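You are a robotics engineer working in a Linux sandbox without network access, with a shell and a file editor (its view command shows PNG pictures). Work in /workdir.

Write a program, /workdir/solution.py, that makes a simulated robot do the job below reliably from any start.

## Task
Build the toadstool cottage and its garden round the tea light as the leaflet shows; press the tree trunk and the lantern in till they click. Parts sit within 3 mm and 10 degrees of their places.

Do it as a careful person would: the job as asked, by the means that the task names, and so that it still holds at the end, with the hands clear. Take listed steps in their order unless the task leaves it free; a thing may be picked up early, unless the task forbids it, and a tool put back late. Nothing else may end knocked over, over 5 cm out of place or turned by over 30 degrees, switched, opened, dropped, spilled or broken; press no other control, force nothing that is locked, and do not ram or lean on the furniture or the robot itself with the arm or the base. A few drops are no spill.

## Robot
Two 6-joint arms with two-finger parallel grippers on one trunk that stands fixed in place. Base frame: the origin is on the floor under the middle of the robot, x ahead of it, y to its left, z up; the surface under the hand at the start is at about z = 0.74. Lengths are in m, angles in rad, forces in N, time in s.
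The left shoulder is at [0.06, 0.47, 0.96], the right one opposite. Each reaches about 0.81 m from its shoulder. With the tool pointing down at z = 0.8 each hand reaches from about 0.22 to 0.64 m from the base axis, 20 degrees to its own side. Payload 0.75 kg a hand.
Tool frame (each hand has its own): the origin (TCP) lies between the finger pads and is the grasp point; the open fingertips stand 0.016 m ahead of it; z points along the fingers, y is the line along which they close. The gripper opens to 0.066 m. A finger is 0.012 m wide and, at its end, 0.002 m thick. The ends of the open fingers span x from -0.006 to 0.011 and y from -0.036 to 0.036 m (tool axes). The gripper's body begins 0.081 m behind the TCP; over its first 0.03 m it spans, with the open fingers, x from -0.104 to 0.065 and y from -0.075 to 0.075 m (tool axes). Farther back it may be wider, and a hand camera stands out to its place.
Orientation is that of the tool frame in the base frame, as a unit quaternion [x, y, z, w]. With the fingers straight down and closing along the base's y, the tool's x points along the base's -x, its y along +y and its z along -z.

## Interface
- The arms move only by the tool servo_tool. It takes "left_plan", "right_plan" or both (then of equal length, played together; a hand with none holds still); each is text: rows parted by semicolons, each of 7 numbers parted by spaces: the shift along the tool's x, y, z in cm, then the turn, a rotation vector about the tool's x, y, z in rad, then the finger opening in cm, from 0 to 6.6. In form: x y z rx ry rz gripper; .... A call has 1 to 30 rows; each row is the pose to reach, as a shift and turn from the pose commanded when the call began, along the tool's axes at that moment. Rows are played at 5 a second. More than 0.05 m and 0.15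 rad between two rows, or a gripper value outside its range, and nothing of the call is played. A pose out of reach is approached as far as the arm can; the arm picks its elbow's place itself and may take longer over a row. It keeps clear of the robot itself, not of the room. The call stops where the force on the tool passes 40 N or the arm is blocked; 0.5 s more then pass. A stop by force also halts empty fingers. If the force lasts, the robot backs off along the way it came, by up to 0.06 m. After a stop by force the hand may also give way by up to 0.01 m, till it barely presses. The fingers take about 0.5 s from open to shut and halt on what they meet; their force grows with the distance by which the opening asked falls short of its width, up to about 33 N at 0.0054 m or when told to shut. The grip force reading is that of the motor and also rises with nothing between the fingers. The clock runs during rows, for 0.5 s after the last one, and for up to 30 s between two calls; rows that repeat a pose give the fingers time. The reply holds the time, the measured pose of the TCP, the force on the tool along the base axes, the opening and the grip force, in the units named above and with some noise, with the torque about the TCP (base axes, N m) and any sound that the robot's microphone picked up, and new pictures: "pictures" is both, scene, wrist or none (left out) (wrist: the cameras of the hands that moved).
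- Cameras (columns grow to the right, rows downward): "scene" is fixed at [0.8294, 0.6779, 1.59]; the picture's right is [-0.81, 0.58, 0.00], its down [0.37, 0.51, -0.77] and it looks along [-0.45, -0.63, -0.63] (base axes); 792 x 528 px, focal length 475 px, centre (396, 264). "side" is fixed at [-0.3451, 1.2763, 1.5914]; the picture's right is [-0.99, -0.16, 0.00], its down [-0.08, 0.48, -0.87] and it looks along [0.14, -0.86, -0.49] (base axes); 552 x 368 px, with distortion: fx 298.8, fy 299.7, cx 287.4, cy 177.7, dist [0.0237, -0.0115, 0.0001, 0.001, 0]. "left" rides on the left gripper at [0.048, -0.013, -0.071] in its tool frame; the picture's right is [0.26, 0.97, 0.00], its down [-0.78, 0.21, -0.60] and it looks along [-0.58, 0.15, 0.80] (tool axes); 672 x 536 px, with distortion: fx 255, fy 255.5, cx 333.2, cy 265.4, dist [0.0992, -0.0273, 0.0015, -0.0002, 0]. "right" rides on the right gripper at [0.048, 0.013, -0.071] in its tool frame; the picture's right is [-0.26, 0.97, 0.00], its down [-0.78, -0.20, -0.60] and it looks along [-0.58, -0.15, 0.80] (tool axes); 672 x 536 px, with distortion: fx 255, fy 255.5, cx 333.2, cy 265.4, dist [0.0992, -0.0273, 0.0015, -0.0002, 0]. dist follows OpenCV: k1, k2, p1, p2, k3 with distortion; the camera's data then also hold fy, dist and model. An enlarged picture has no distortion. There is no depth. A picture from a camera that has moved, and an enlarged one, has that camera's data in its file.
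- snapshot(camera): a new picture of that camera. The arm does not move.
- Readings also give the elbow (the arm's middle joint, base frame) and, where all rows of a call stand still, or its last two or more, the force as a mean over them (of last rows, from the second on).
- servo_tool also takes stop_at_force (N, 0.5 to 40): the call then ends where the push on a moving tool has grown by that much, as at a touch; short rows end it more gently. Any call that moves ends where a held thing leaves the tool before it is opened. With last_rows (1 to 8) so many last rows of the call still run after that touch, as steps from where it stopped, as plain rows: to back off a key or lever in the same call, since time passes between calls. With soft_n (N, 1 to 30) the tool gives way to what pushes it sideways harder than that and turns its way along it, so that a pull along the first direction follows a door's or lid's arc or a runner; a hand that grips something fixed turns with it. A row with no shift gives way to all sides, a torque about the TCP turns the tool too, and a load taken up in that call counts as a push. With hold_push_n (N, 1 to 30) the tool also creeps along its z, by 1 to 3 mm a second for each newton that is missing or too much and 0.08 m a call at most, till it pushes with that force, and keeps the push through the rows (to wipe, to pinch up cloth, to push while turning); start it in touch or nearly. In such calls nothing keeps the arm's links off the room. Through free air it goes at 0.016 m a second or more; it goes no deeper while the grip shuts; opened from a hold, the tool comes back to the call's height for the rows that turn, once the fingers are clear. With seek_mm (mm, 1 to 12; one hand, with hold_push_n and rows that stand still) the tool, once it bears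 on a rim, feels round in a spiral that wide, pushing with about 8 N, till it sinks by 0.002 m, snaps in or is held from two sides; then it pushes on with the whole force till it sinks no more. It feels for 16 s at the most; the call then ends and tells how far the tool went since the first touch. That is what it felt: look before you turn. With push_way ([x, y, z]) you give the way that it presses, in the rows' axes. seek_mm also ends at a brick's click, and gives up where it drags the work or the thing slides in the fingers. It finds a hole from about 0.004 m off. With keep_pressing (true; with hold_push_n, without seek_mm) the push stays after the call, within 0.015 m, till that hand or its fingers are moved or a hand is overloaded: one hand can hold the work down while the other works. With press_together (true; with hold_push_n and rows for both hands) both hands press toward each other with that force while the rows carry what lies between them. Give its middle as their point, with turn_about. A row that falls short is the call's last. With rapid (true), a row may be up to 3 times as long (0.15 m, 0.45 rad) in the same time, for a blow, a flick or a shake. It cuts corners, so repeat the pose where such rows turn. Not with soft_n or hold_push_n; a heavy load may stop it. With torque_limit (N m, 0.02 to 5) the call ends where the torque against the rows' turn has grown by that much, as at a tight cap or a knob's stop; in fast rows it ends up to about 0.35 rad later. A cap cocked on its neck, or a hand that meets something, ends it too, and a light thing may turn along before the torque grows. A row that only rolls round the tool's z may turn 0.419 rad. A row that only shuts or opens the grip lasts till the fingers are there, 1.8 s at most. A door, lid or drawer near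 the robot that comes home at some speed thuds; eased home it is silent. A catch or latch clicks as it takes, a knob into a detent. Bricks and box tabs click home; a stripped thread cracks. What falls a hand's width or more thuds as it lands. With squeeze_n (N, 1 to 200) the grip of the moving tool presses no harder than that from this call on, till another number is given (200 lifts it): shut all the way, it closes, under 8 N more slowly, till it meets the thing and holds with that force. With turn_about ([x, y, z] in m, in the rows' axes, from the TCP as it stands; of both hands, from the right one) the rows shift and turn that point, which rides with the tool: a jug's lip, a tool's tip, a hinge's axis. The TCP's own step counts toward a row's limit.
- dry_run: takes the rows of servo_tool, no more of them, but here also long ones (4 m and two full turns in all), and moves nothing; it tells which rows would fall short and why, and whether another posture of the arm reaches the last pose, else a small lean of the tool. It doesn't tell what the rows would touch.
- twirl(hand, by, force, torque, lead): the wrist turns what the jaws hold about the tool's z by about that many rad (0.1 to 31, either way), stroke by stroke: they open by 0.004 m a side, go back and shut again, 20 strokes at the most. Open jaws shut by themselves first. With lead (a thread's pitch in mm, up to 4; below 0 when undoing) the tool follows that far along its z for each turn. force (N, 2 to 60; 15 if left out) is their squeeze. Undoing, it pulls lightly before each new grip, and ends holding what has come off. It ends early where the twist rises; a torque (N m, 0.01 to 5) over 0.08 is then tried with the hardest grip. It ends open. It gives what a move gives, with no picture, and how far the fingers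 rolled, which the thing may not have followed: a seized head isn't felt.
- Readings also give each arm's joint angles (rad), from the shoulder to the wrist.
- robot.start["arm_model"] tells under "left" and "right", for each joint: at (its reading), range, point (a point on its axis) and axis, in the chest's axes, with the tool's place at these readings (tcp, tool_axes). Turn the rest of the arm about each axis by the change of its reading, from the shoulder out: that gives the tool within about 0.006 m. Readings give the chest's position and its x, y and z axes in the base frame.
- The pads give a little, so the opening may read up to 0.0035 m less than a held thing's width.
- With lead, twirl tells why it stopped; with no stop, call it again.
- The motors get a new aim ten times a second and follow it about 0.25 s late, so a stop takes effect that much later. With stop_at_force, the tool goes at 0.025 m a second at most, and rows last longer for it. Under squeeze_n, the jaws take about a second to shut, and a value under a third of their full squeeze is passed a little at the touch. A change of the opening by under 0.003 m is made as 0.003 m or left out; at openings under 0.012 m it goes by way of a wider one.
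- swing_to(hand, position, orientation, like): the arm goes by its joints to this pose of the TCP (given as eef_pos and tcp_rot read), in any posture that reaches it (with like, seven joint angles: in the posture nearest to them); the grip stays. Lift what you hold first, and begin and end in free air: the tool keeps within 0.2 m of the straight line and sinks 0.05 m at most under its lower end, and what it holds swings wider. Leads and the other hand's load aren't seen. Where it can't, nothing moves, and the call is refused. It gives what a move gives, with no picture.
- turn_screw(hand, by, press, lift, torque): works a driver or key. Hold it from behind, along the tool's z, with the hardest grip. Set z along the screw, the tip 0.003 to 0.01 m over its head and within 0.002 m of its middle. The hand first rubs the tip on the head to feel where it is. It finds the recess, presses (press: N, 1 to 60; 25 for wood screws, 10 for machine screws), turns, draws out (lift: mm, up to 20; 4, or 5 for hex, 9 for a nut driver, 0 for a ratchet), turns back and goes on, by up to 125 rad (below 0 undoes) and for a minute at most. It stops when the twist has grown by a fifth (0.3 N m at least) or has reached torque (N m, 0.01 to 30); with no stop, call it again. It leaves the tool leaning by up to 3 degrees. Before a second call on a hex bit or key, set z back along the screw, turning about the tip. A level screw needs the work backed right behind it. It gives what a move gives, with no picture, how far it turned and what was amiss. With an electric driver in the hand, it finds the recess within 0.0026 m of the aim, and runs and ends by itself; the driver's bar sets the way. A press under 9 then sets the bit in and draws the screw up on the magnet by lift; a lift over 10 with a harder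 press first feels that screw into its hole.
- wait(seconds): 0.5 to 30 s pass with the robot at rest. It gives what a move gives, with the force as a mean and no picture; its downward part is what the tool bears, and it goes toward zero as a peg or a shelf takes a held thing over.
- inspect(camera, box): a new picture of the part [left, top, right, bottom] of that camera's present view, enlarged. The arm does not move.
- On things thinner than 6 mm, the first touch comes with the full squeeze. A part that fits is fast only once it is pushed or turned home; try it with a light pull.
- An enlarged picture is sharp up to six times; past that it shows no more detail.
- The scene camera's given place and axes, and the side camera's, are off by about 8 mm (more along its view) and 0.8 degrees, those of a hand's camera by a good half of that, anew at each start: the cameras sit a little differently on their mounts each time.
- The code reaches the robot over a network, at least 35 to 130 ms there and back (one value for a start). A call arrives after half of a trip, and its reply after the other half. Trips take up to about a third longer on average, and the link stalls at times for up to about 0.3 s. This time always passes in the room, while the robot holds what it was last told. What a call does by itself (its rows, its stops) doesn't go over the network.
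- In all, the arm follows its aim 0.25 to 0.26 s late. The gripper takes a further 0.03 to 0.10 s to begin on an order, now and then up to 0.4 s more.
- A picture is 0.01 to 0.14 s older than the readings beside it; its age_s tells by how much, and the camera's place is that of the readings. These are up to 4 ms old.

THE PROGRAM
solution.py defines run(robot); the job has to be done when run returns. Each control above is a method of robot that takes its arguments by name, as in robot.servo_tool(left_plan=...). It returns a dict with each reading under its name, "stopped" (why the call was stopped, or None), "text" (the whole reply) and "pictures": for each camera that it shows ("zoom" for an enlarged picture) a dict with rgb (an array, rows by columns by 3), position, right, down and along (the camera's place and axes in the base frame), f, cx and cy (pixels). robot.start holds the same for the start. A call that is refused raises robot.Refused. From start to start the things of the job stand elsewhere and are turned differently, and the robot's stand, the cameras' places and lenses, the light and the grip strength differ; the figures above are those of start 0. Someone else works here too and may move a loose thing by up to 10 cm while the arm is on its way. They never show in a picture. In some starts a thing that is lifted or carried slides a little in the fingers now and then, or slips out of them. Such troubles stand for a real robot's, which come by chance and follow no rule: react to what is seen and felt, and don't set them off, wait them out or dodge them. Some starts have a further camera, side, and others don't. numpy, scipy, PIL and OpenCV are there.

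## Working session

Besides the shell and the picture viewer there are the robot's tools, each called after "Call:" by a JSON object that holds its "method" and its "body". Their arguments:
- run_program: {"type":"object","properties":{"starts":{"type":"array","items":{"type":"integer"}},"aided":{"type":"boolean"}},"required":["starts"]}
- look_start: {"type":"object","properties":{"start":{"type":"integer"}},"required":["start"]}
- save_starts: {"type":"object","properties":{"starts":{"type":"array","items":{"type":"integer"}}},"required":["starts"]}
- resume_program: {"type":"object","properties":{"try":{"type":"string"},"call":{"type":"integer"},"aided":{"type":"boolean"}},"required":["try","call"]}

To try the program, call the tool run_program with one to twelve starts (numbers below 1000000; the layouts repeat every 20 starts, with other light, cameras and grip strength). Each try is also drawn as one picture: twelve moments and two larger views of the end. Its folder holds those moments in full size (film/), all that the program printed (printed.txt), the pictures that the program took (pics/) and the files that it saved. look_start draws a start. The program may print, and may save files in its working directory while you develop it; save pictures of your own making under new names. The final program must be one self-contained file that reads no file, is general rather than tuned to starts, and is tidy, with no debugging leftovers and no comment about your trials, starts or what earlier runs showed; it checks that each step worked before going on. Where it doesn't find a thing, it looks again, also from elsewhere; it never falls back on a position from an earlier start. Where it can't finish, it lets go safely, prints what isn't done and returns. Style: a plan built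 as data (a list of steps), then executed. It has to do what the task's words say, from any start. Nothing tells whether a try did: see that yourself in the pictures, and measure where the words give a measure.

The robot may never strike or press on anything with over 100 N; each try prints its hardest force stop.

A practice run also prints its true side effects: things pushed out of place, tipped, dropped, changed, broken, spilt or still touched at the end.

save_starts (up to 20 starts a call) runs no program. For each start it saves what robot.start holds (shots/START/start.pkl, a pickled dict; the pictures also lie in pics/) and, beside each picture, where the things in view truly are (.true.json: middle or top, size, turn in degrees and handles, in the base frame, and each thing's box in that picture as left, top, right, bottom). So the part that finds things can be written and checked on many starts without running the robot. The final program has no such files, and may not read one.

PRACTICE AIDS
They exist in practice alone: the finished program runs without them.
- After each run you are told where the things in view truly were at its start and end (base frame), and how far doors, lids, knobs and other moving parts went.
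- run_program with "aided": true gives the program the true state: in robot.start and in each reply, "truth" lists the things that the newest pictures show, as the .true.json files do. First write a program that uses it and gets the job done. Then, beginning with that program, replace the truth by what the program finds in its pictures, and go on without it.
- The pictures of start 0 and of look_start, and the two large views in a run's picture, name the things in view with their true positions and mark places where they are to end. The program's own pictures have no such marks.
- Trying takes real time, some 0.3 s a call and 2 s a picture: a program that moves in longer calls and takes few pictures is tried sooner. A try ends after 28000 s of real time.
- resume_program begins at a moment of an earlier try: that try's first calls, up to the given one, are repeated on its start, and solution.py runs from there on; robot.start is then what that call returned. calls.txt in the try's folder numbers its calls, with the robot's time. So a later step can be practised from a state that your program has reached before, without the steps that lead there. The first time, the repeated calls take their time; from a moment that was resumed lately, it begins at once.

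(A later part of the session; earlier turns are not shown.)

```bash
cd /workdir && ls runs | tail -15; cat dev/rep.py dev/st.py dev/off.py dev/lib.py dev/logs.py dev/go dev/mk.py dev/ed.py; ls runs/024_start23 | head -30; grep -h CONFIRM runs/024_*/printed.txt | cut -c1-700
```

```text
023_start16
023_start17
023_start18
023_start19
023_start2
023_start5
024_start20
024_start21
024_start22
024_start23
024_start24
024_start28
024_start31
024_start33
good
# rep.py RUN : short report of every start of a run
import sys,glob,re
for d in sorted(glob.glob(f'/workdir/runs/{sys.argv[1]}_start*'),key=lambda d:int(d.split('start')[1])):
    t=open(d+'/printed.txt').read().splitlines(); out=[]; cur=''
    for l in t:
        if '=====' in l: cur=l.split('=====')[1].split('real')[0].strip(); at=l.split()[0]
        elif re.search(r'^(Once more|Looking anew|Not done|The cottage)|Error|UNDONE|SURPRISE',l): out.append(f'   {at if cur else ""} {cur}: {l[:130]}')
        elif "lack [" in l and "lack []" not in l: out.append('   '+l[:160])
    n=sum('SEATED' in l for l in t); end=[l for l in t if 'END real' in l]
    print(d.split('/')[-1],'seated',n,end[-1] if end else ''); 
    prev=None
    for o in out:
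        key=re.sub(r'\[\d+\]','',o)
        if key!=prev: print(o)
        else: print('      again')
        prev=key
# st.py RUN : per fitting, the sequence of corrections / slides
import sys,glob,re,collections
by=collections.defaultdict(list)
for d in sorted(glob.glob(f'/workdir/runs/{sys.argv[1]}_start*'),key=lambda d:int(d.split('start')[1])):
    seq=None
    for l in open(d+'/printed.txt'):
        m=re.search(r'PLACE (\D+) \[',l)
        if m: seq=[]; by[m[1]].append((d.split('start')[1],seq))
        elif 'PICK' in l or '=====' in l: seq=None
        elif seq is not None:
            m=re.search(r'height (\S+) aside (\S+) turn (\S+)',l)
            if m: seq.append('%.0f/%.1f'%(float(m[1]),float(m[2]))+('t%.0f'%float(m[3]) if float(m[3])>2.5 else ''))
            elif ' slide ' in l: seq.append('v' if float(re.search(r'slide \w+ \[(.*?)\]',l)[1].split()[2])<0 else '^')
            elif 'press' in l: seq.append('P')
            elif 'heard' in l: seq.append(re.search(r"heard: (\w+)",l)[1])
            elif l.startswith(('Once','Looking')): seq.append('!'+' '.join(l.split()[-3:]))
for k,v in by.items():
    if len(sys.argv)>2 and k not in sys.argv[2:]: continue
    print(k)
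    for s,seq in v:
        if any('/' in x for x in seq): print('  ',s,' '.join(seq))
"""an offline Builder from a saved state"""
from lib import *
_dbg=open('/workdir/dev/x_debug.py').read(); exec(_dbg[_dbg.index('def restore('):_dbg.index("@wrap(Builder,'build')")])
def offline(run,k,call=None):
    L=logs.load(run) if call else None; st=pickle.load(open(f'/workdir/runs/{run}/state{k:02d}.pkl','rb')).get('first') or L[0][3]
    for p in st['pictures'].values(): p['rgb']=np.zeros((536,672,3),'u1')
    class R: start=st
    b=Builder(R); restore(b,pickle.load(open(f'/workdir/runs/{run}/state{k:02d}.pkl','rb'))); b.surveys=1
    for a in b.arms:
        a.angles=a.aim.copy()
        if call: a.read(L[call][3]); a.aim=a.angles-sag(a.angles)
        def play(aims,span=None,a=a,**k): print(a.side,len(aims),'rows',aims[-1], a.calibration.tool(aims[-1])[:3,3]); a.aim=aims[-1]; a.angles=a.aim+sag(a.aim)
        a.play=play
    return b
"""loads the src modules into one namespace"""
import glob,sys,os,pickle,json,time
sys.path.insert(0,'/workdir/dev')
for _f in sorted(glob.glob('/workdir/src/*.py')): exec(compile(open(_f).read(),_f,'exec'))
from tile import tile
import logs
np.set_printoptions(precision=2,suppress=True,linewidth=200)
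KIND={'electric tea light':'tea light','cottage wall':'wall','brown door panel':'door','blue window panel':'window','red toadstool roof':'roof','white roof spot':'spot','large tree tier':'large tier','medium tree tier':'medium tier','small tree tier':'small tier','white fence':'fence','tree trunk':'trunk'}
def truth(start): return json.load(open(f'/workdir/shots/{start%20}/pics/000_scene.true.json'))['things']
def all_truth(start):
    out=[]
    for f in sorted(glob.glob(f'/workdir/shots/{start%20}/pics/*.true.json')):
        for t in json.load(open(f))['things']:
            if not any(o['name']==t['name'] and np.allclose(o['centre'],t['centre'],atol=2e-3) for o in out): out.append(t)
    return out
def origin(start):
    """base centre on the mat top, in the robot's frame"""
    t=[t for t in all_truth(start) if t['name']=='tree trunk'][0]['centre']
    return np.array([round(t[0]-0.12+0.05,3),round(t[1]+0.3,3),0.749])
def truth_pose(t,o):
    k=KIND[t['name']]; yaw=t['yaw']*DEG+(np.pi/2 if k in('wall','window','fence') else -np.pi/2 if k=='door' else 0)
    return k,pose(rot_z(yaw),np.r_[t['centre'][:2],t['foot_top_z'][0]]-o)
def upright(v,P,size,px=400):
    P=np.array(P,float); z=P-v.eye; d=norm(z); z/=d; x=np.cross(z,UP) if abs(z[2])<0.97 else np.cross(np.cross(z,[0,-1.,0]),z); x=unit(x); y=np.cross(z,x)
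    w=View(dict(right=[1,0,0],down=[0,1,0],along=[0,0,1],position=[0,0,0],rgb=np.zeros((px,px,3),'u1'),f=px*d/size,cx=px/2,cy=px/2),pose(np.c_[x,y,z],v.eye))
    uv=np.stack(np.meshgrid(np.arange(px),np.arange(px)),-1).reshape(-1,2)
    w.rgb=sample(v.rgb,v.project(w.eye+w.rays(uv)).reshape(px,px,2),cv2.INTER_CUBIC); w.balance=v.balance; return w
def draw(v,bodies,im=None,col=(0,255,0),r=7,sp=5):
    im=v.rgb[:,:,::-1].copy() if im is None else im
    for b in bodies:
        P=b.shape.outline(inverse(v.T)@b.T,sp/v.focal[0])[0]
        for p in v.project(apply(b.T,P)): cv2.circle(im,tuple(np.int32(p*8)),r,col,-1,cv2.LINE_AA,3)
    return im
def closeups():
    V=pickle.load(open('/workdir/dev/V.pkl','rb')); o=origin(0)
    return [(n,side,View(logs.rgb(dict(p)),shifted(T,-o))) for n,side,p,T in V]
def show_edges(v,b,others=(),reach=1e-3,px=380,size=None,label=None):
    w=upright(v,b.centre,size or b.shape.radius*2.1,px); im=w.rgb[:,:,::-1].copy(); e=find_edges(v,b,reach,others)
    if e is not None:
        for p,q,s,ql in zip(w.project(e.points),w.project(e.points+e.outward*e.offset[:,None]),e.support,e.quality):
            cv2.circle(im,tuple(np.int32(p*8)),9,(0,255,0) if s>0.5 else (0,200,255) if s>0.25 else (0,0,255) if ql>0.25 else (255,0,255),-1,cv2.LINE_AA,3)
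            if ql>0.25: cv2.line(im,tuple(np.int32(p*8)),tuple(np.int32(q*8)),(255,255,0),1,cv2.LINE_AA,3)
    if label is not None: cv2.putText(im,str(label),(5,20),0,0.6,(0,0,255),2)
    return im
SHAPES={k:v.shape for k,v in KINDS.items()}
def survey_views(run,n=24):
    """replays the survey pictures of a run: arms, {side: views}"""
    L=logs.load(run); st=L[0][3]
    for p in st['pictures'].values(): logs.rgb(p)
    class R: start=st
    arms={s:Arm(R,s) for s in('left','right')}; V={s:[] for s in arms}
    for rec in L[1:]:
        for s in arms:
            if s in rec[3]['pictures'] and sum(map(len,V.values()))<n:
                logs.rgb(rec[3]['pictures'][s]); arms[s].read(rec[3]); V[s].append(arms[s].look())
    for s in arms:
        for v in V[s]: arms[s].locate(v)
    return arms,V
def world_of(start,run=None):
    w=pickle.load(open(f'/workdir/dev/w_{start%20}.pkl','rb')); W=World(w['mat'],[Body(Shape([solid('white',p/MM)]),np.eye(4)) for p in w['stand']]); W.things=[Thing(n,T) for n,T in w['things']]
    if run is None: return W,w
    arms,V=survey_views(run); arms['right'].calibration.shift(w['cells'])
    for v in V['right']: arms['right'].locate(v)
    return W,V['left']+V['right']
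import pickle, glob, cv2, numpy as np, os
def load(run):
    """list of (n,name,kw,reply) with picture paths attached"""
    out=[]; f=open(f'/workdir/runs/{run}/log.pkl','rb')
    try:
        while 1: out.append(pickle.load(f))
    except EOFError: pass
    files=sorted(glob.glob(f'/workdir/runs/{run}/pics/*.png'))
    groups={}
    for p in files:
        b=os.path.basename(p)[:-4].split('_'); groups.setdefault(int(b[0]),{})[b[1]]=p
    gs=[groups[k] for k in sorted(groups)]; i=0
    for rec in out:
        d=rec[3]
        if d['pictures']:
            while set(gs[i])!=set(d['pictures']): i+=1
            for c in d['pictures']: d['pictures'][c]['path']=gs[i][c]
            i+=1
    return out
def rgb(p):
    p['rgb']=cv2.imread(p['path'])[:,:,::-1].copy(); return p
def notes(run):
    out=[]; f=open(f'/workdir/runs/{run}/notes.pkl','rb')
    try:
        while 1: out.append(pickle.load(f))
    except EOFError: pass
    return out
#!/bin/bash
# go [run k [until]] : debug build; with run and k it resumes there
cd /workdir
if [ -n "$2" ]; then
  dev/py -c "
import pickle,re
st=pickle.load(open('runs/$1/state%02d.pkl'%$2,'rb')); c=st.get('call')
try: off=int(open('runs/$1/offset').read())
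except: off=0
print('resume $1 at call',c and c+off)
open('/tmp/res.py','w').write('RESUME=(\"$1\",$2); UNTIL=${3:-99}; open(\"offset\",\"w\").write(\"%s\")\n'%((c or ${CALL:-0})+off))"
else echo "UNTIL=${1:-99}" > /tmp/res.py; fi
dev/py dev/mk.py dev/x_debug.py /tmp/res.py
import glob,sys
src=''.join(open(f).read() for f in sorted(glob.glob('/workdir/src/*.py')))
if len(sys.argv)>1: src+=open('/workdir/dev/x_log.py').read()+''.join(open(f).read() for f in sys.argv[1:])
open('/workdir/solution.py','w').write(src); compile(src,'s','exec'); print(len(src.splitlines()),'lines')
def sub(path, old, new):
    path='/workdir/'+path; s=open(path).read(); assert s.count(old)==1,(path,s.count(old),old); open(path,'w').write(s.replace(old,new))
def between(path, first, last, new):
    """replaces from the start of first up to (not including) last"""
    path='/workdir/'+path; s=open(path).read(); i=s.index(first); j=s.index(last,i+1) if last else len(s); open(path,'w').write(s[:i]+new+s[j:])
calls.txt
film
film.png
log.pkl
m001.jpg
m002.jpg
m003.jpg
m004.jpg
m005.jpg
m006.jpg
m007.jpg
m008.jpg
m009.jpg
m010.jpg
m011.jpg
m012.jpg
m013.jpg
m014.jpg
m015.jpg
m016.jpg
m017.jpg
m018.jpg
m019.jpg
m020.jpg
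m021.jpg
m022.jpg
m023.jpg
m024.jpg
m025.jpg
m026.jpg
[32] CONFIRM []
[923] CONFIRM ['roof 0.84/342 1.4', 'wall 0.61/178 0.4', 'tea light 0.00/0 0.0', 'large tier 0.00/0 0.0', 'medium tier 0.00/0 0.0', 'small tier 0.72/148 1.9', 'window 0.00/0 0.0', 'window 0.00/0 0.0', 'door 0.57/36 0.9', 'lantern 0.66/186 0.6', 'trunk 0.35/13 1.0', 'fence 0.60/151 1.0', 'fence 0.73/167 1.1', 'spot 0.72/110 1.2', 'spot 0.69/82 1.4', 'spot 0.47/74 1.1', 'spot 0.69/73 1.2']
[32] CONFIRM []
[211] CONFIRM ['wall 0.64/758 0.3', 'tea light 0.79/78 0.5', 'window 0.67/231 0.3', 'door 0.76/64 0.7']
[514] CONFIRM ['roof 0.76/465 0.5', 'wall 0.56/354 0.9', 'tea light 0.00/0 0.0', 'window 0.00/0 0.0', 'window 0.00/0 0.0', 'door 0.51/19 0.5', 'spot 0.69/80 1.5']
[873] CONFIRM ['roof 0.87/452 1.0', 'wall 0.65/280 0.9', 'tea light 0.00/0 0.0', 'large tier 0.00/0 0.0', 'medium tier 0.00/0 0.0', 'window 0.00/0 0.0', 'window 0.00/0 0.0', 'door 0.00/0 0.0', 'trunk 0.29/4 0.4', 'spot 0.74/51 1.4', 'spot 0.71/95 1.6', 'spot 0.70/87 1.9', 'spot 0.63/89 1.3']
[1086] CONFIRM ['roof 0.87/315 1.7', 'wall 0.67/170 0.5', 'tea light 0.00/0 0.0', 'large tier 0.00/0 0.0', 'medium tier 0.00/0 0.0', 'small tier 0.75/175 0.7', 'window 0.00/0 0.0', 'window 0.00/0 0.0', 'door 0.00/0 0.0', 'lantern 0.79/206 1.1', 'trunk 0.37/21 0.5', 'fence 0.57/52 1.1', 'fence 0.65/100 1.7', 'spot 0.75/43 2.2', 'spot 0.74/70 2.6', 'spot 0.61/81 2.6', 'spot 0.65/55 2.4']
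[32] CONFIRM []
[293] CONFIRM ['roof 0.05/486 1.1', 'wall 0.54/625 2.0', 'tea light 0.00/0 0.0', 'window 0.66/211 0.3', 'window 0.58/180 0.6', 'door 0.79/218 0.5']
[578] CONFIRM ['wall 0.72/428 0.5', 'tea light 0.00/0 0.0', 'window 0.00/0 0.0', 'window 0.00/0 0.0', 'door 0.57/83 0.7', 'spot 0.75/86 2.1', 'spot 0.74/109 0.8', 'spot 0.72/77 1.2', 'roof 0.90/460 0.7']
[848] CONFIRM ['wall 0.69/313 0.2', 'tea light 0.00/0 0.0', 'large tier 0.00/0 0.0', 'medium tier 0.00/0 0.0', 'window 0.00/0 0.0', 'window 0.00/0 0.0', 'door 0.57/94 0.3', 'trunk 0.52/33 0.5', 'spot 0.72/95 0.6', 'spot 0.67/64 1.1', 'spot 0.66/78 0.7', 'spot 0.43/55 0.9', 'roof 0.88/369 0.2']
[1034] CONFIRM ['wall 0.64/246 0.3', 'tea light 0.00/0 0.0', 'large tier 0.00/0 0.0', 'medium tier 0.00/0 0.0', 'small tier 0.79/173 1.3', 'window 0.00/0 0.0', 'window 0.00/0 0.0', 'door 0.52/39 0.5', 'lantern 0.75/193 0.7', 'trunk 0.42/21 0.4', 'fence 0.64/184 1.0', 'fence 0.79/179 1.7', 'spot 0.71/83 0.9', 'spot 0.74/61 0.3', 'spot 0.67/53 0.9', 'spot 0.47/50 0.5', 'roof 0.87/325 0.2']
[32] CONFIRM []
[637] CONFIRM ['small tier 0.01/179 0.3', 'roof 0.84/387 0.6', 'wall 0.72/339 0.6', 'tea light 0.00/0 0.0', 'large tier 0.00/0 0.0', 'medium tier 0.65/205 0.5', 'window 0.00/0 0.0', 'window 0.00/0 0.0', 'door 0.73/43 0.7', 'trunk 0.59/68 0.5', 'spot 0.71/66 1.5', 'spot 0.74/85 1.1', 'spot 0.60/65 0.6', 'spot 0.72/82 0.7']
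[886] CONFIRM ['roof 0.85/387 1.1', 'wall 0.55/232 0.7', 'tea light 0.00/0 0.0', 'large tier 0.00/0 0.0', 'medium tier 0.00/0 0.0', 'window 0.00/0 0.0', 'window 0.00/0 0.0', 'door 0.35/15 0.5', 'lantern 0.69/167 0.4', 'trunk 0.34/20 2.7', 'fence 0.60/97 1.1', 'fence 0.72/143 0.7', 'spot 0.76/90 1.8', 'spot 0.63/77 1.9', 'spot 0.62/87 3.3', 'spot 0.76/104 3.0', 'small tier 0.76/158 3.2']
[996] CONFIRM ['large tier 0.00/0 0.0', 'medium tier 0.00/0 0.0', 'trunk 0.00/0 0.0', 'roof 0.90/395 0.8', 'wall 0.69/316 0.5', 'tea light 0.00/0 0.0', 'window 0.00/0 0.0', 'window 0.00/0 0.0', 'door 0.70/67 0.6', 'lantern 0.78/201 0.9', 'fence 0.61/205 1.7', 'fence 0.68/205 1.0', 'spot 0.74/79 3.0', 'spot 0.75/108 2.8', 'spot 0.59/74 1.9', 'spot 0.73/93 1.6']
[1021] CONFIRM ['medium tier 0.00/0 0.0', 'roof 0.88/393 1.3', 'wall 0.67/357 0.5', 'tea light 0.00/0 0.0', 'window 0.00/0 0.0', 'window 0.00/0 0.0', 'door 0.61/36 0.3', 'lantern 0.76/182 0.8', 'fence 0.64/175 0.5', 'fence 0.64/178 0.5', 'spot 0.71/66 2.0', 'spot 0.73/95 1.9', 'spot 0.54/46 1.9', 'spot 0.66/84 1.5']
[1047] CONFIRM ['medium tier 0.00/0 0.0', 'roof 0.86/432 0.4', 'wall 0.63/220 0.3', 'tea light 0.00/0 0.0', 'window 0.00/0 0.0', 'window 0.00/0 0.0', 'door 0.71/49 0.2', 'lantern 0.73/189 0.6', 'fence 0.54/159 0.6', 'fence 0.64/154 0.4', 'spot 0.73/82 0.9', 'spot 0.72/102 0.8', 'spot 0.69/71 1.1', 'spot 0.76/107 1.5']
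[32] CONFIRM []
[313] CONFIRM ['wall 0.15/24 0.2', 'tea light 0.00/0 0.0', 'window 0.00/0 0.0', 'window 0.00/0 0.0', 'door 0.00/0 0.0']
[708] CONFIRM ['large tier 0.20/287 3.6', 'roof 0.91/381 0.3', 'wall 0.59/253 0.7', 'tea light 0.00/0 0.0', 'window 0.00/0 0.0', 'window 0.00/0 0.0', 'door 0.00/0 0.0', 'trunk 0.65/151 4.7', 'spot 0.70/70 0.9', 'spot 0.75/72 0.7', 'spot 0.74/77 0.5', 'spot 0.78/107 0.7']
[871] CONFIRM ['roof 0.82/355 1.8', 'wall 0.70/239 1.0', 'tea light 0.00/0 0.0', 'medium tier 0.72/226 1.5', 'window 0.00/0 0.0', 'window 0.00/0 0.0', 'door 0.57/19 0.8', 'trunk 0.72/43 1.6', 'spot 0.80/87 2.6', 'spot 0.59/62 3.4', 'spot 0.81/75 3.0', 'spot 0.77/86 2.4', 'large tier 0.00/0 0.0']
[928] CONFIRM ['roof 0.89/445 2.6', 'wall 0.74/260 0.8', 'tea light 0.00/0 0.0', 'medium tier 0.00/0 0.0', 'window 0.00/0 0.0', 'window 0.00/0 0.0', 'door 0.63/20 0.1', 'trunk 0.00/0 0.0', 'spot 0.86/104 3.3', 'spot 0.77/101 3.7', 'spot 0.83/87 3.5', 'spot 0.73/96 3.1', 'large tier 0.00/0 0.0']
[1108] CONFIRM ['roof 0.91/438 1.2', 'wall 0.68/305 0.3', 'tea light 0.00/0 0.0', 'medium tier 0.66/19 2.5', 'small tier 0.81/172 0.5', 'window 0.00/0 0.0', 'window 0.00/0 0.0', 'door 0.60/37 0.4', 'lantern 0.79/205 0.7', 'trunk 0.00/0 0.0', 'fence 0.66/153 0.9', 'fence 0.70/176 0.8', 'spot 0.70/82 0.8', 'spot 0.65/76 1.8', 'spot 0.76/75 2.3', 'spot 0.75/96 1.5', 'large tier 0.00/0 0.0']
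[32] CONFIRM []
[288] CONFIRM ['roof 0.04/647 0.5', 'wall 0.56/689 0.6', 'tea light 0.72/28 0.9', 'window 0.67/225 0.6', 'window 0.65/238 0.3', 'door 0.67/88 0.6']
[888] CONFIRM ['wall 0.58/259 1.0', 'tea light 0.00/0 0.0', 'large tier 0.00/0 0.0', 'medium tier 0.00/0 0.0', 'small tier 0.72/178 2.1', 'window 0.00/0 0.0', 'window 0.00/0 0.0', 'door 0.00/0 0.0', 'lantern 0.72/181 1.2', 'trunk 0.04/9 0.8', 'fence 0.60/78 1.1', 'fence 0.62/110 1.0', 'spot 0.64/89 1.5', 'spot 0.62/66 1.9', 'spot 0.78/83 1.8', 'spot 0.71/86 1.6', 'roof 0.88/398 1.9']
[32] CONFIRM []
[100] CONFIRM ['wall 0.10/649 1.7', 'tea light 0.80/105 0.2']
[902] CONFIRM ['roof 0.86/275 0.7', 'tea light 0.00/0 0.0', 'large tier 0.00/0 0.0', 'medium tier 0.00/0 0.0', 'small tier 0.77/189 0.6', 'window 0.22/20 0.4', 'window 0.00/0 0.0', 'door 0.00/0 0.0', 'lantern 0.78/191 0.7', 'trunk 0.47/16 1.0', 'fence 0.63/94 0.4', 'fence 0.56/133 1.2', 'spot 0.77/74 0.7', 'spot 0.62/63 0.7', 'spot 0.55/80 0.9', 'spot 0.78/49 0.4', 'wall 0.64/213 1.3']
[32] CONFIRM []
[583] CONFIRM ['roof 0.88/364 0.4', 'wall 0.63/331 1.2', 'tea light 0.00/0 0.0', 'window 0.00/0 0.0', 'window 0.29/21 1.1', 'door 0.54/56 0.6', 'spot 0.74/73 1.4', 'spot 0.73/102 1.3', 'spot 0.74/66 0.8']
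```

```bash
cd /workdir && dev/py dev/rep.py 024 | cut -c1-220; dev/py dev/st.py 024 | cut -c1-260
```

```text
024_start20 seated 17 [923] END real 3071
   [841] 16 lantern: The cottage and its garden are built.
024_start21 seated 16 [1086] END real 3453
   [180] 4 window: Looking anew, as the right arm was stopped: a pose is out of reach.
   [290] 6 spot: Once more, as the spot has shifted in the fingers.
      again
   [443] 7 spot: Once more, as the spot has shifted in the fingers.
   [443] 7 spot: Looking anew, as the spot can't be put there as it is held.
   [795] 13 small tier: Looking anew, as the trunk is not where it was expected.
   [1008] 16 lantern: The cottage and its garden are built.
024_start22 seated 15 [1034] END real 3409
   [263] 5 roof: Looking anew, as the roof is not where it was expected.
   [412] 8 spot: Once more, as the spot has shifted in the fingers.
   [491] 9 spot: Looking anew, as the spot is not in its seat.
   [716] 13 small tier: Once more, as the trunk is not where it was expected.
      again
   [716] 13 small tier: Looking anew, as the trunk is not where it was expected.
   [955] 16 lantern: The cottage and its garden are built.
024_start23 seated 19 [1047] END real 3495
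   [608] 13 small tier: Looking anew, as the small tier is not where it was expected.
   [968] 13 trunk: Looking anew, as there is no way to take the trunk to its place.
   [996] SURVEY new: [('large tier', [536.0, -4.0, 40.0]), ('medium tier', [536.0, -4.0, 64.0])] lack ['trunk'] moved [('block', 2.4), ('spot', 1.5), ('spot', 1.8)
   [996] 13 trunk: Looking anew, as the trunk has not been found.
   [1021] SURVEY new: [('medium tier', [536.0, -4.0, 64.0])] lack ['trunk'] moved [('roof', 1.5), ('block', 1.7)]
   [1021] 13 trunk: Looking anew, as the trunk has not been found.
   [1047] SURVEY new: [('medium tier', [536.0, -4.0, 56.0])] lack ['trunk'] moved []
   [1047] 13 trunk: Looking anew, as the trunk has not been found.
   [1047] 13 trunk:  RuntimeError('too many rounds')
024_start24 seated 16 [1108] END real 3646
   [246] 5 roof: Looking anew, as the roof is not in its seat.
   [538] 11 large tier: Once more, as the large tier doesn't go into its seat.
   [538] 11 large tier: Looking anew, as the large tier can't be put there as it is held.
   [774] 13 small tier: Once more, as the small tier has shifted in the fingers.
   [774] 13 small tier: Looking anew, as the small tier can't be put there as it is held.
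   [871] 13 small tier: Looking anew, as the trunk is not where it was expected.
   [1037] 16 lantern: The cottage and its garden are built.
024_start28 seated 17 [888] END real 3197
   [259] 5 roof: Looking anew, as the roof is not where it was expected.
   [805] 16 lantern: The cottage and its garden are built.
024_start31 seated 17 [902] END real 3160
   [69] 1 wall: Looking anew, as the wall is not where it was expected.
   [458] 10 trunk: Once more, as the trunk has shifted in the fingers.
   [802] 16 lantern: The cottage and its garden are built.
024_start33 seated 13 [856] END real 2668
   [530] 9 spot: Looking anew, as a pose is out of the left arm's reach.
   [793] 13 small tier: Looking anew, as the trunk is not where it was expected.
   [793] 13 small tier:     raise LinAlgError("SVD did not converge")
   [793] 13 small tier:  LinAlgError('SVD did not converge')
tea light
   20 14/1.2 10/2.0 10/0.4 v 1/0.4 ^ 0/0.8
   21 12/2.2 10/0.4 v 4/1.2 v 0/0.8 ^ 0/0.8
   22 12/1.3 13/0.5 v 3/1.1 ^ 0/0.5
   23 11/1.8 10/0.3 v 2/0.2 v 0/0.5 ^ 0/0.5
   24 10/2.3 10/0.4 v 2/0.8 v 0/0.6 ^ 0/0.5
   28 12/1.8 12/0.4 v 3/0.6 ^ 0/0.4
   31 12/2.4 13/0.2 v 4/1.0 v 0/0.9 ^ 0/0.8
   33 12/1.5 10/0.6 v 3/1.2t7 ^ 2/1.1t8 ^ v P P ^ 0/0.5
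wall
   20 12/1.0 11/0.1 v 4/0.3 v 0/0.7 ^ -0/0.9
   21 14/1.1 12/0.3 v 2/0.6 v -0/0.5 ^ -0/0.5
   22 14/0.4 v 4/0.4 v 0/0.5 ^ -0/0.5
   23 12/1.6 12/0.6 v 2/0.5 v -0/0.5 ^ -0/0.5
   24 12/2.2t4 12/0.4 v 2/0.6 v 0/0.6 ^ 0/0.5
   28 11/1.8 12/0.3 v 3/0.3 v -0/0.3 ^ -0/0.4
   31 14/1.2 11/0.5 v 4/0.6 v -0/0.2 ^ -0/0.3
   33 14/0.9 11/0.7 11/0.2 v 3/0.5 v 0/0.3 ^ 0/0.4
door
   20 48/1.2 48/0.1 v 41/0.4 v 6/0.5 ^ 0/0.7
   21 49/2.1 47/0.5 v 41/0.7 v 1/0.4 ^ 0/0.5
   22 51/1.3 47/0.3 v 41/0.4 v 2/0.5 ^ 1/0.4
   23 50/0.7 48/0.4 v 41/0.6 v 20/0.7 ^ 1/0.2
   24 48/0.9 47/0.5 v 40/0.6 v 1/0.5 ^ 1/0.6
   28 49/1.5 48/0.8 48/0.3 v 42/1.0 48/2.6 49/0.7 v 38/0.9 v 1/0.5 ^ 0/0.5
   31 50/1.6 49/0.3 v 40/0.3 v 1/0.6 ^ 0/0.5
   33 48/1.6 49/1.1 46/1.2 46/0.5 v 42/0.6 51/1.9 46/1.9 48/0.5 v 36/0.7 v 2/0.8 P P P ^ 0/0.8
window
   20 32/2.1 31/0.2 v 24/0.8 v 5/0.6 ^ -0/0.6
   20 35/1.2 33/0.4 v 23/0.6 v 6/0.6 ^ 0/0.4
   21 35/0.3 v 24/0.6 v 17/0.8 ^ 0/0.1
   21 35/1.6t4 34/0.4 v 25/0.1 v -0/0.8 ^ -0/0.6
   22 35/0.5 v 26/0.1 37/1.6 32/0.5 v 24/0.4 v 5/0.4 ^ -0/0.2
   22 34/0.8 34/0.3 v 22/0.5 v 10/0.9 ^ -0/0.2
   23 35/0.9 32/0.4 v 27/1.4 33/0.5 v 26/1.1 33/0.7 v 25/0.6 v 0/0.6 ^ -0/0.7
   23 34/1.1 32/0.4 v 24/0.1 v 2/0.1 ^ -0/0.1
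   24 35/0.6 34/0.6 v 26/0.9 32/8.2t6 33/1.5 32/0.3 v 24/0.5 v 1/0.6 ^ 0/0.5
   24 34/1.8 33/0.1 v 26/0.5 v -0/0.3 ^ 0/0.5
   28 34/2.0 31/0.3 v 23/0.7 v 0/0.5 ^ 0/0.5
   28 35/2.4 34/0.5 v 24/0.4 v -0/0.4 ^ -0/0.4
   31 35/0.6 33/0.6 v 24/0.8 v -0/0.6 ^ 0/0.5
   31 35/0.8t3 32/0.6 v 25/0.7 v -0/0.6 ^ -0/0.7
   33 35/1.0 35/0.6 v 22/0.5 v 2/0.6 ^ -0/0.6
   33 34/0.2 v 26/0.2 v 9/0.9 ^ -0/0.4
roof
   20 11/0.7 13/0.5 v 4/0.8 v 0/0.7 ^ 0/0.6
   21 12/0.7 12/0.2 v 2/0.8 v 0/0.6 ^ 0/0.4
   22 13/1.3 12/0.4 v 1/0.6 v 0/0.9 ^ 0/1.0
   23 14/1.1 13/0.2 v 3/0.2 v 0/0.6 ^ 0/0.7
   24 12/0.5 v 4/0.8 v 2/0.3t3 P P P ^ -0/1.6 !in its seat.
   24 13/2.2 11/0.3 v 4/0.2 v 0/0.3 ^ 0/0.4
   28 11/0.5 v 4/0.1 v -0/0.4 ^ -0/0.5
   31 13/0.8 11/0.6 v 4/0.3 v 0/0.5 ^ 0/0.5
   33 12/0.7 13/1.7t3 10/0.1 v 4/0.3 v 1/0.9 ^ 1/0.8
spot
   20 20/1.6 15/0.3 v 5/0.6 v 0/0.3 ^ 0/0.2t3
   20 18/1.9 13/0.3 v 10/0.9 14/2.3t5 14/1.8 15/0.6 v 5/0.6t3 v 0/0.1t3 ^ 0/0.7t6
   20 22/1.4 15/1.7 15/0.4 v 6/0.3 v 0/0.2 ^ 0/0.1t3
   20 19/1.9 14/0.2 v 7/0.4 v 2/0.2 ^ 0/0.8t6
   21 19/3.5t3 15/1.0 15/1.2t4 14/0.9t4 ^ !in the fingers.
   21 18/3.4t4 16/1.8t8 ^ !in the fingers.
   21 18/3.1 16/0.7 15/1.1t3 15/0.3 v 10/1.1t8 14/1.5 16/1.7 14/0.5 v 10/1.6t5 16/2.2 15/0.5 v 5/1.5t3 v -1/1.4 ^ -1/1.5t6
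   21 20/2.1 14/0.8 15/2.9t10 ^ !in the fingers. !it is held.
   21 20/1.6 14/0.5 v 6/0.0 v 1/0.3 ^ 0/0.4t4
   21 19/1.6 15/1.4 14/0.1 v 6/0.5 v 2/0.5 ^ 0/0.3t3
   21 20/2.4 15/0.4 v 7/0.6 v 0/0.4 ^ -0/0.6t5
   22 18/1.8 15/0.2 v 6/0.4 v -0/0.6 ^ -0/0.4
   22 18/1.7 15/0.4 v 6/1.6t4 v 0/1.9t5 ^ 0/1.6t7
   22 21/2.7t8 16/1.2 23/3.1t8 !in the fingers.
   22 20/2.0 15/0.5 v 6/1.2 v 3/1.0t3 ^ -0/0.8
   22 22/0.6 15/0.3 v 6/0.7 v 5/1.3t3 P P P ^ -0/1.2t8 !in its seat.
   23 20/1.5 14/1.1 14/0.6 v 7/0.4 v 1/0.4 ^ 0/0.7t5
   23 20/1.8 16/1.0t4 15/0.6 v 6/0.6 v 0/0.3 ^ 0/1.2t7
   23 20/0.6 15/0.4 v 6/0.3 v 4/0.4 ^ -0/0.3t4
   23 21/0.6 v 11/2.4t9 20/2.1t9 14/0.4 v 6/0.3 v 1/0.3 ^ 0/0.3t3
   23 20/3.4 16/1.4t6 15/2.0t5 15/0.5 v 7/1.0 v 0/1.1t3 ^ 0/0.1
   23 20/0.3 v 5/0.3 v 2/0.2 ^ 0/0.5t4
   24 18/1.5t3 15/0.2 v 6/1.7 v 2/6.1t18 ^ -0/0.5
   24 19/1.5 16/1.0 15/0.3 v 6/1.1t4 v 0/0.5 ^ 0/0.6t4
   24 21/1.1 15/0.2 v 5/0.3 v 1/0.1 ^ -0/0.3t4
   24 20/0.9 15/0.4 v 6/0.4 v 1/0.3 ^ 0/0.2t3
   28 20/1.4 15/0.1 v 6/1.2t3 v -0/1.5t4 ^ 0/0.5
   28 19/1.2 16/0.5t3 15/1.2 14/0.8 17/1.1t3 15/0.3 v 7/1.1t3 v 2/0.9 ^ 0/0.1t3
   28 20/1.6 15/0.4 v 7/0.3 v 1/0.2 ^ 0/0.7t4
   28 19/1.2 15/0.7 16/0.3 v 5/0.3 v 2/0.3 ^ 0/0.3t3
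   31 19/1.4 16/0.6 v 6/0.4 v -0/0.4 ^ -0/0.4
   31 19/3.5t6 16/1.1t5 16/1.6t5 16/0.3 v 6/0.7 v 0/1.4 ^ 0/2.6t11
   31 19/1.1 15/0.4 v 6/0.4 v 2/0.4 ^ 0/0.3t4
   31 19/1.9 15/0.2 v 7/0.5 v 1/0.1 ^ 0/0.2t3
   33 19/2.2 14/0.5 15/2.0 15/0.2 v 7/0.4 v 1/0.6 ^ -0/0.5
   33 19/2.5 16/0.4 v 5/0.3 v 2/0.5 ^ 0/0.3t4
   33 19/0.4 v 10/0.5 19/1.5 14/0.2 v 6/0.6 v 2/0.3 ^ 0/0.2t3
   33 23/0.7 13/0.1 v 7/0.8 v 2/0.2 ^ 0/0.3t4
trunk
   20 18/2.4 16/0.8 16/0.4 v 8/0.5 v 2/0.1 P snap P ^ 0/0.4
   21 18/1.6 14/0.2 v 9/0.7t3 v snap 0/1.3t5 ^ 0/0.3
   22 16/1.2 14/0.8 16/0.6 v 6/0.7 v 2/0.1 P snap P ^ 0/0.6
   23 19/2.2 17/0.3 v 7/0.4 v 1/0.5 P snap P ^ 0/0.2
   24 18/0.6 v 7/0.5 v 1/0.3 P P snap P ^ 0/0.1
   28 16/2.4 14/1.5 16/0.6 v 6/0.5 v 1/0.5 snap ^ 0/0.4
   31 19/1.7 16/0.7 15/0.3 v 9/0.1 16/7.1t15 ^ !in the fingers.
   31 18/1.6 15/0.3 v 9/0.7 15/2.1t5 15/0.7 v 7/0.2 v 1/0.1 P P P snap P ^ -0/0.5
   33 16/2.1 15/0.4 v 9/0.4 16/4.3t8 16/0.2 v 6/0.2 v 1/0.3 snap P ^ 0/0.1
large tier
   20 48/1.0 48/0.8 46/0.4 v 38/1.1 v 0/0.3 ^ 0/0.6
   21 49/1.4 45/0.3 v 40/1.1 v -0/0.6 ^ 0/0.6
   22 48/0.7 47/0.3 v 36/1.1 v 0/0.4 ^ 0/0.6
   23 48/1.6t3 48/0.4t3 47/0.8 44/0.6 v 39/0.4 v 18/0.5 ^ -0/0.5
   24 48/0.8 46/0.4 v 40/0.6 46/5.5 46/0.1 v 43/0.6 46/0.5 v 43/1.1t3 46/1.3 46/1.0t3 47/0.6t3 v 43/1.4t4 47/1.1t4 45/0.8 v 43/0.6 46/1.1 v 42/0.3 46/1.2 46/1.2 46/0.2 v 42/2.0 45/0.6 ^ !into its seat. !it is held.
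   24 48/0.1 v 39/0.8 v 1/0.2 ^ -0/0.6
   28 48/0.7 49/0.3 v 37/0.5 v 0/0.3 ^ 0/0.6
   31 49/0.5 v 40/0.9 50/2.2 47/0.1 v 38/0.2 v 0/0.6 ^ 0/0.5
   33 48/2.1 47/1.0 47/0.6 v 38/0.2 v 0/0.3 ^ 0/0.4
medium tier
   20 32/1.7 31/0.2 v 21/0.6 v 0/0.6 ^ 0/0.6
   21 33/1.9 30/0.2 v 20/0.5 v 0/0.8 ^ 0/0.5
   22 32/0.2 v 23/0.7 v 0/0.5 ^ 0/0.6
   23 34/0.8 33/0.1 v 22/0.4 v 0/0.4 ^ 0/0.3
   24 33/0.1 v 23/1.0 v 0/0.5 ^ 0/0.6
   28 32/0.4 v 23/0.4 v 0/0.8 ^ 0/0.7
   31 34/0.7 30/0.3 v 22/0.8 v 0/0.4 ^ 0/0.6
   33 32/0.8 31/0.1 v 22/1.0 v 0/0.4 ^ 0/0.6
small tier
   20 19/0.5 15/0.4 v 9/0.8 v 2/0.8t4 ^ 0/0.6t3
   21 17/1.8 17/0.3 v 8/0.6 v ^ !it was expected.
   22 16/1.6 16/0.5 v ^ !it was expected.
   22 17/1.8 17/0.3 v ^ !it was expected.
   22 17/1.3 17/0.7 15/0.2 v 9/0.7 v ^ !it was expected.
   23 16/1.1 16/0.6t3 16/0.4 v 9/0.7 16/5.6t6 15/0.8 v 7/0.6 v 0/0.8 ^ 0/1.1
   24 17/1.1 16/0.8t3 16/0.7t6 13/1.3t5 14/0.5t8 16/0.1t6 14/1.3t17 ^ !in the fingers. !it is held.
   24 16/0.4 v 9/0.6 v ^ !it was expected.
   28 18/0.5 v 9/0.8 v 0/0.8 ^ 0/0.8
   31 17/1.0 16/0.6 v 7/0.9 v -0/0.4 ^ -0/0.5
   33 14/1.3 15/0.6 v 9/0.6 v ^ !it was expected.
fence
   20 17/3.7 13/0.3 v 4/0.6 v 0/0.6 ^ -1/0.2
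   20 16/1.0 14/0.7 13/0.8 14/0.4 v 5/0.2 v -0/0.2 ^ -1/0.3
   21 17/0.7 13/0.6 v 8/0.8 15/3.5t4 14/0.6 v 4/0.6 v -1/0.5 ^ -1/0.4
   21 17/2.5 14/0.2 v 8/1.3 14/1.8 12/0.8 13/0.9 16/0.6 v 5/0.7 v -1/0.4 ^ -1/0.3
   22 14/1.5 13/0.2 v 7/0.5 v -1/0.4 ^ -1/0.3
   22 17/0.3 v 6/0.3 v -1/0.5 ^ -1/0.4
   23 16/3.5 13/0.6 v 6/0.3 v -1/0.3 ^ -1/0.2
   23 16/1.3 14/0.1 v 6/0.2 v -1/0.5 ^ -1/0.5
   24 14/2.9t5 13/0.5 v 6/0.6 v -1/0.5 ^ -1/0.4
   24 19/0.9 14/0.2 v 4/0.4 v -1/0.4 ^ -1/0.5
   28 14/1.4 11/0.7 14/0.6 v 3/0.6 v -0/0.5 ^ -2/0.3
   28 21/1.4 13/0.2 v 8/1.0 15/0.3 v 5/0.3 v -1/0.5 ^ -1/0.3
   31 18/1.1 14/0.3 v 5/0.2 v -1/0.4 ^ -1/0.5
   31 16/1.0 14/0.5 v 6/0.6 v -1/0.3 ^ -1/0.4
lantern
   20 18/1.0 16/0.5 v 5/0.4 v 1/0.4 P P P snap P ^ -0/0.5
   21 20/2.6 16/0.4 v 8/0.6 snap v 0/0.2 ^ 0/0.2
   22 17/1.3 16/0.7 16/0.3 v 5/0.5 v 1/0.3 P P snap P ^ 0/0.1
   23 20/0.4 v 7/0.1 v 1/0.2 P P snap P ^ -1/0.2
   24 20/1.1 16/0.5 v 8/0.2 v 2/0.3 P P snap P ^ 0/0.1
   28 20/1.1 16/0.8 16/0.5 v 7/0.4 v 1/0.2 P P P P snap P ^ -0/0.4
   31 21/0.9 16/0.4 v 6/0.3 v 1/0.7 P P snap P ^ 0/0.1
```

```bash
cd /workdir && awk '/^\[18[0-9]\]/' runs/024_start21/printed.txt | cut -c1-400 | head -30; echo ....; grep -n -B14 "out of the left arm" runs/024_start33/printed.txt | cut -c1-260; echo ....; tail -42 runs/024_start33/printed.txt | cut -c1-300
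```

```text
[180]   m53 wall s=0.85 n=651 d( -0.1  -0.4  -0.7)mm (  0.2   1.5  -0.5)deg doubt 0.07
[180]   m54 window s=0.88 n=598 d(  0.6  -0.4  -0.5)mm ( -0.2   1.5   0.1)deg doubt 0.08
[180]     height 0.1 aside 0.08 turn 0.8
[180] SEATED window d( -0.1   0.0   0.1)mm ( -0.4   0.0   0.6)deg
[180] ===== 4 window real 529 clock 396.3
[180] PICK window right [276.84  57.89  10.49] tilt 7 w 14.0 open 25.0 q [ 1.15  0.85  1.18  0.12  1.   -0.83]
[182]   TEXT ["right hand out of reach, approached as far as the arm can: row 16 (row 16: the arm would meet the robot's body; short by 0.021 m and 0.0 rad)"] {}
....
324-[537]   m153 spot s=0.89 n=506 d( -0.1  -0.0   0.2)mm ( -0.1  -0.1   0.0)deg doubt 0.16
325-[538]   settle left d( -2.1   0.7  -2.5)mm ( -0.0   0.0  -0.0)deg x1 left [ 0.52 -0.07 -1.12]
326-[540]   slide left [  0.69   0.04 -14.91] short [ 0.07  1.07 -2.07] F [-2.76  1.37  1.76]
327-[541]   m154 spot s=0.83 n=263 d(  0.1  -0.0   0.1)mm ( -0.5  -0.4   0.0)deg doubt 0.29
328-[542]   slide left [ 0.    0.   14.16] short [ 1.67 -0.64  4.86] F [ 4.84 -1.9  -3.77]
329-[543]   settle left d(  1.5   1.1   1.7)mm ( -0.0  -0.0  -0.0)deg x1 left [-0.03  0.63 -0.54]
330-[545]   slide left [ -0.16   0.81 -14.76] short [-0.08  1.21 -0.89] F [-5.3   2.86  2.82]
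331-[546]   m155 spot s=0.74 n=247 d( -0.0   0.0  -0.0)mm ( -0.1  -0.0  -0.0)deg doubt 0.31
332-[547]   fingers left span 0.0 opening 15.3 grip 20.3
333-[547]   held  pad in thing [-0.17 -0.54 16.52]
334-[548]   slide left [ 0.  0. 35.] short [ 1.57 -0.78  2.63] F [ 5.48 -2.66 -3.34]
335-[549]   m156 spot s=0.80 n=226 d( -0.3   0.0   0.3)mm (  0.5  -0.7  -0.0)deg doubt 0.36
336-[549] PLACE spot [562.91  33.9   79.88] tilt 29 drop 3 open 27.8 q [-0.62  1.09  0.52 -0.35  1.14  0.07]
337-[550]   slide left [12.62  0.06 23.75] short [-0.68  0.1  -1.78] F [-8.08  2.89  1.06]
338:Looking anew, as a pose is out of the left arm's reach.
....
[822]   m234 trunk s=0.94 n=82 d( -0.0   0.0   0.4)mm ( -0.0  -0.0  -0.0)deg doubt 0.72
[822]   m235 small tier s=0.91 n=415 d( -0.0   0.0  -0.1)mm ( -0.0  -0.1   0.4)deg doubt 0.13
[822]     height 15.3 aside 0.55 turn 0.4
[823]   slide left [-0.01  0.01 -8.63] short [-1.08  1.19 -2.46] F [ 1.48 -1.68  1.89]
[826]   m237 small tier s=0.89 n=459 d( -0.1   0.0  -0.1)mm (  0.4   0.4  -0.5)deg doubt 0.13
[826]     height 9.1 aside 0.62 turn 0.3
[827]   slide left [-0.    0.01 -7.6 ] short [ 0.72 -0.12 -0.91] F [ 1.21 -1.42  1.68]
[830]   m238 trunk FAILED
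[832]   slide left [ 0.01 -0.04 25.  ] short [-1.6   1.05 -4.52] F [ 3.56 -3.68 -2.15]
Looking anew, as the trunk is not where it was expected.
numpy/linalg/_linalg.py:2431: RuntimeWarning: invalid value encountered in det
  r = _umath_linalg.det(a, signature=signature)
  File "solution.py", line 2279, in work
    self.survey()
    
  File "solution.py", line 1910, in survey
    tours = [self.tour(arm) for arm in self.arms]
             
  File "solution.py", line 1891, in tour
    views.append(arm.look())
                 
  File "solution.py", line 1178, in look
    expected, covariance = self.calibration.expect(self.angles)
                           
  File "solution.py", line 889, in expect
    T, by_values, by_angles = self.slopes(angles)
                              
  File "solution.py", line 880, in slopes
    J = np.moveaxis(differences(np.array(by_values + by_angles), T), 0, -1) / h
                    
  File "solution.py", line 824, in differences
    vectors = Rotation.from_matrix(turns.reshape(-1, 3, 3)).as_rotvec().reshape(turns.shape[:-1])
              
  File "scipy/spatial/transform/_rotation.pyx", line 1159, in scipy.spatial.transform._rotation.Rotation.from_matrix
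    u, s, vh = gufunc(a, signature=signature)
               
    raise LinAlgError("SVD did not converge")
 LinAlgError('SVD did not converge')
[856] END real 2668
                                                                                                                                                                                                                                                                                                            
```

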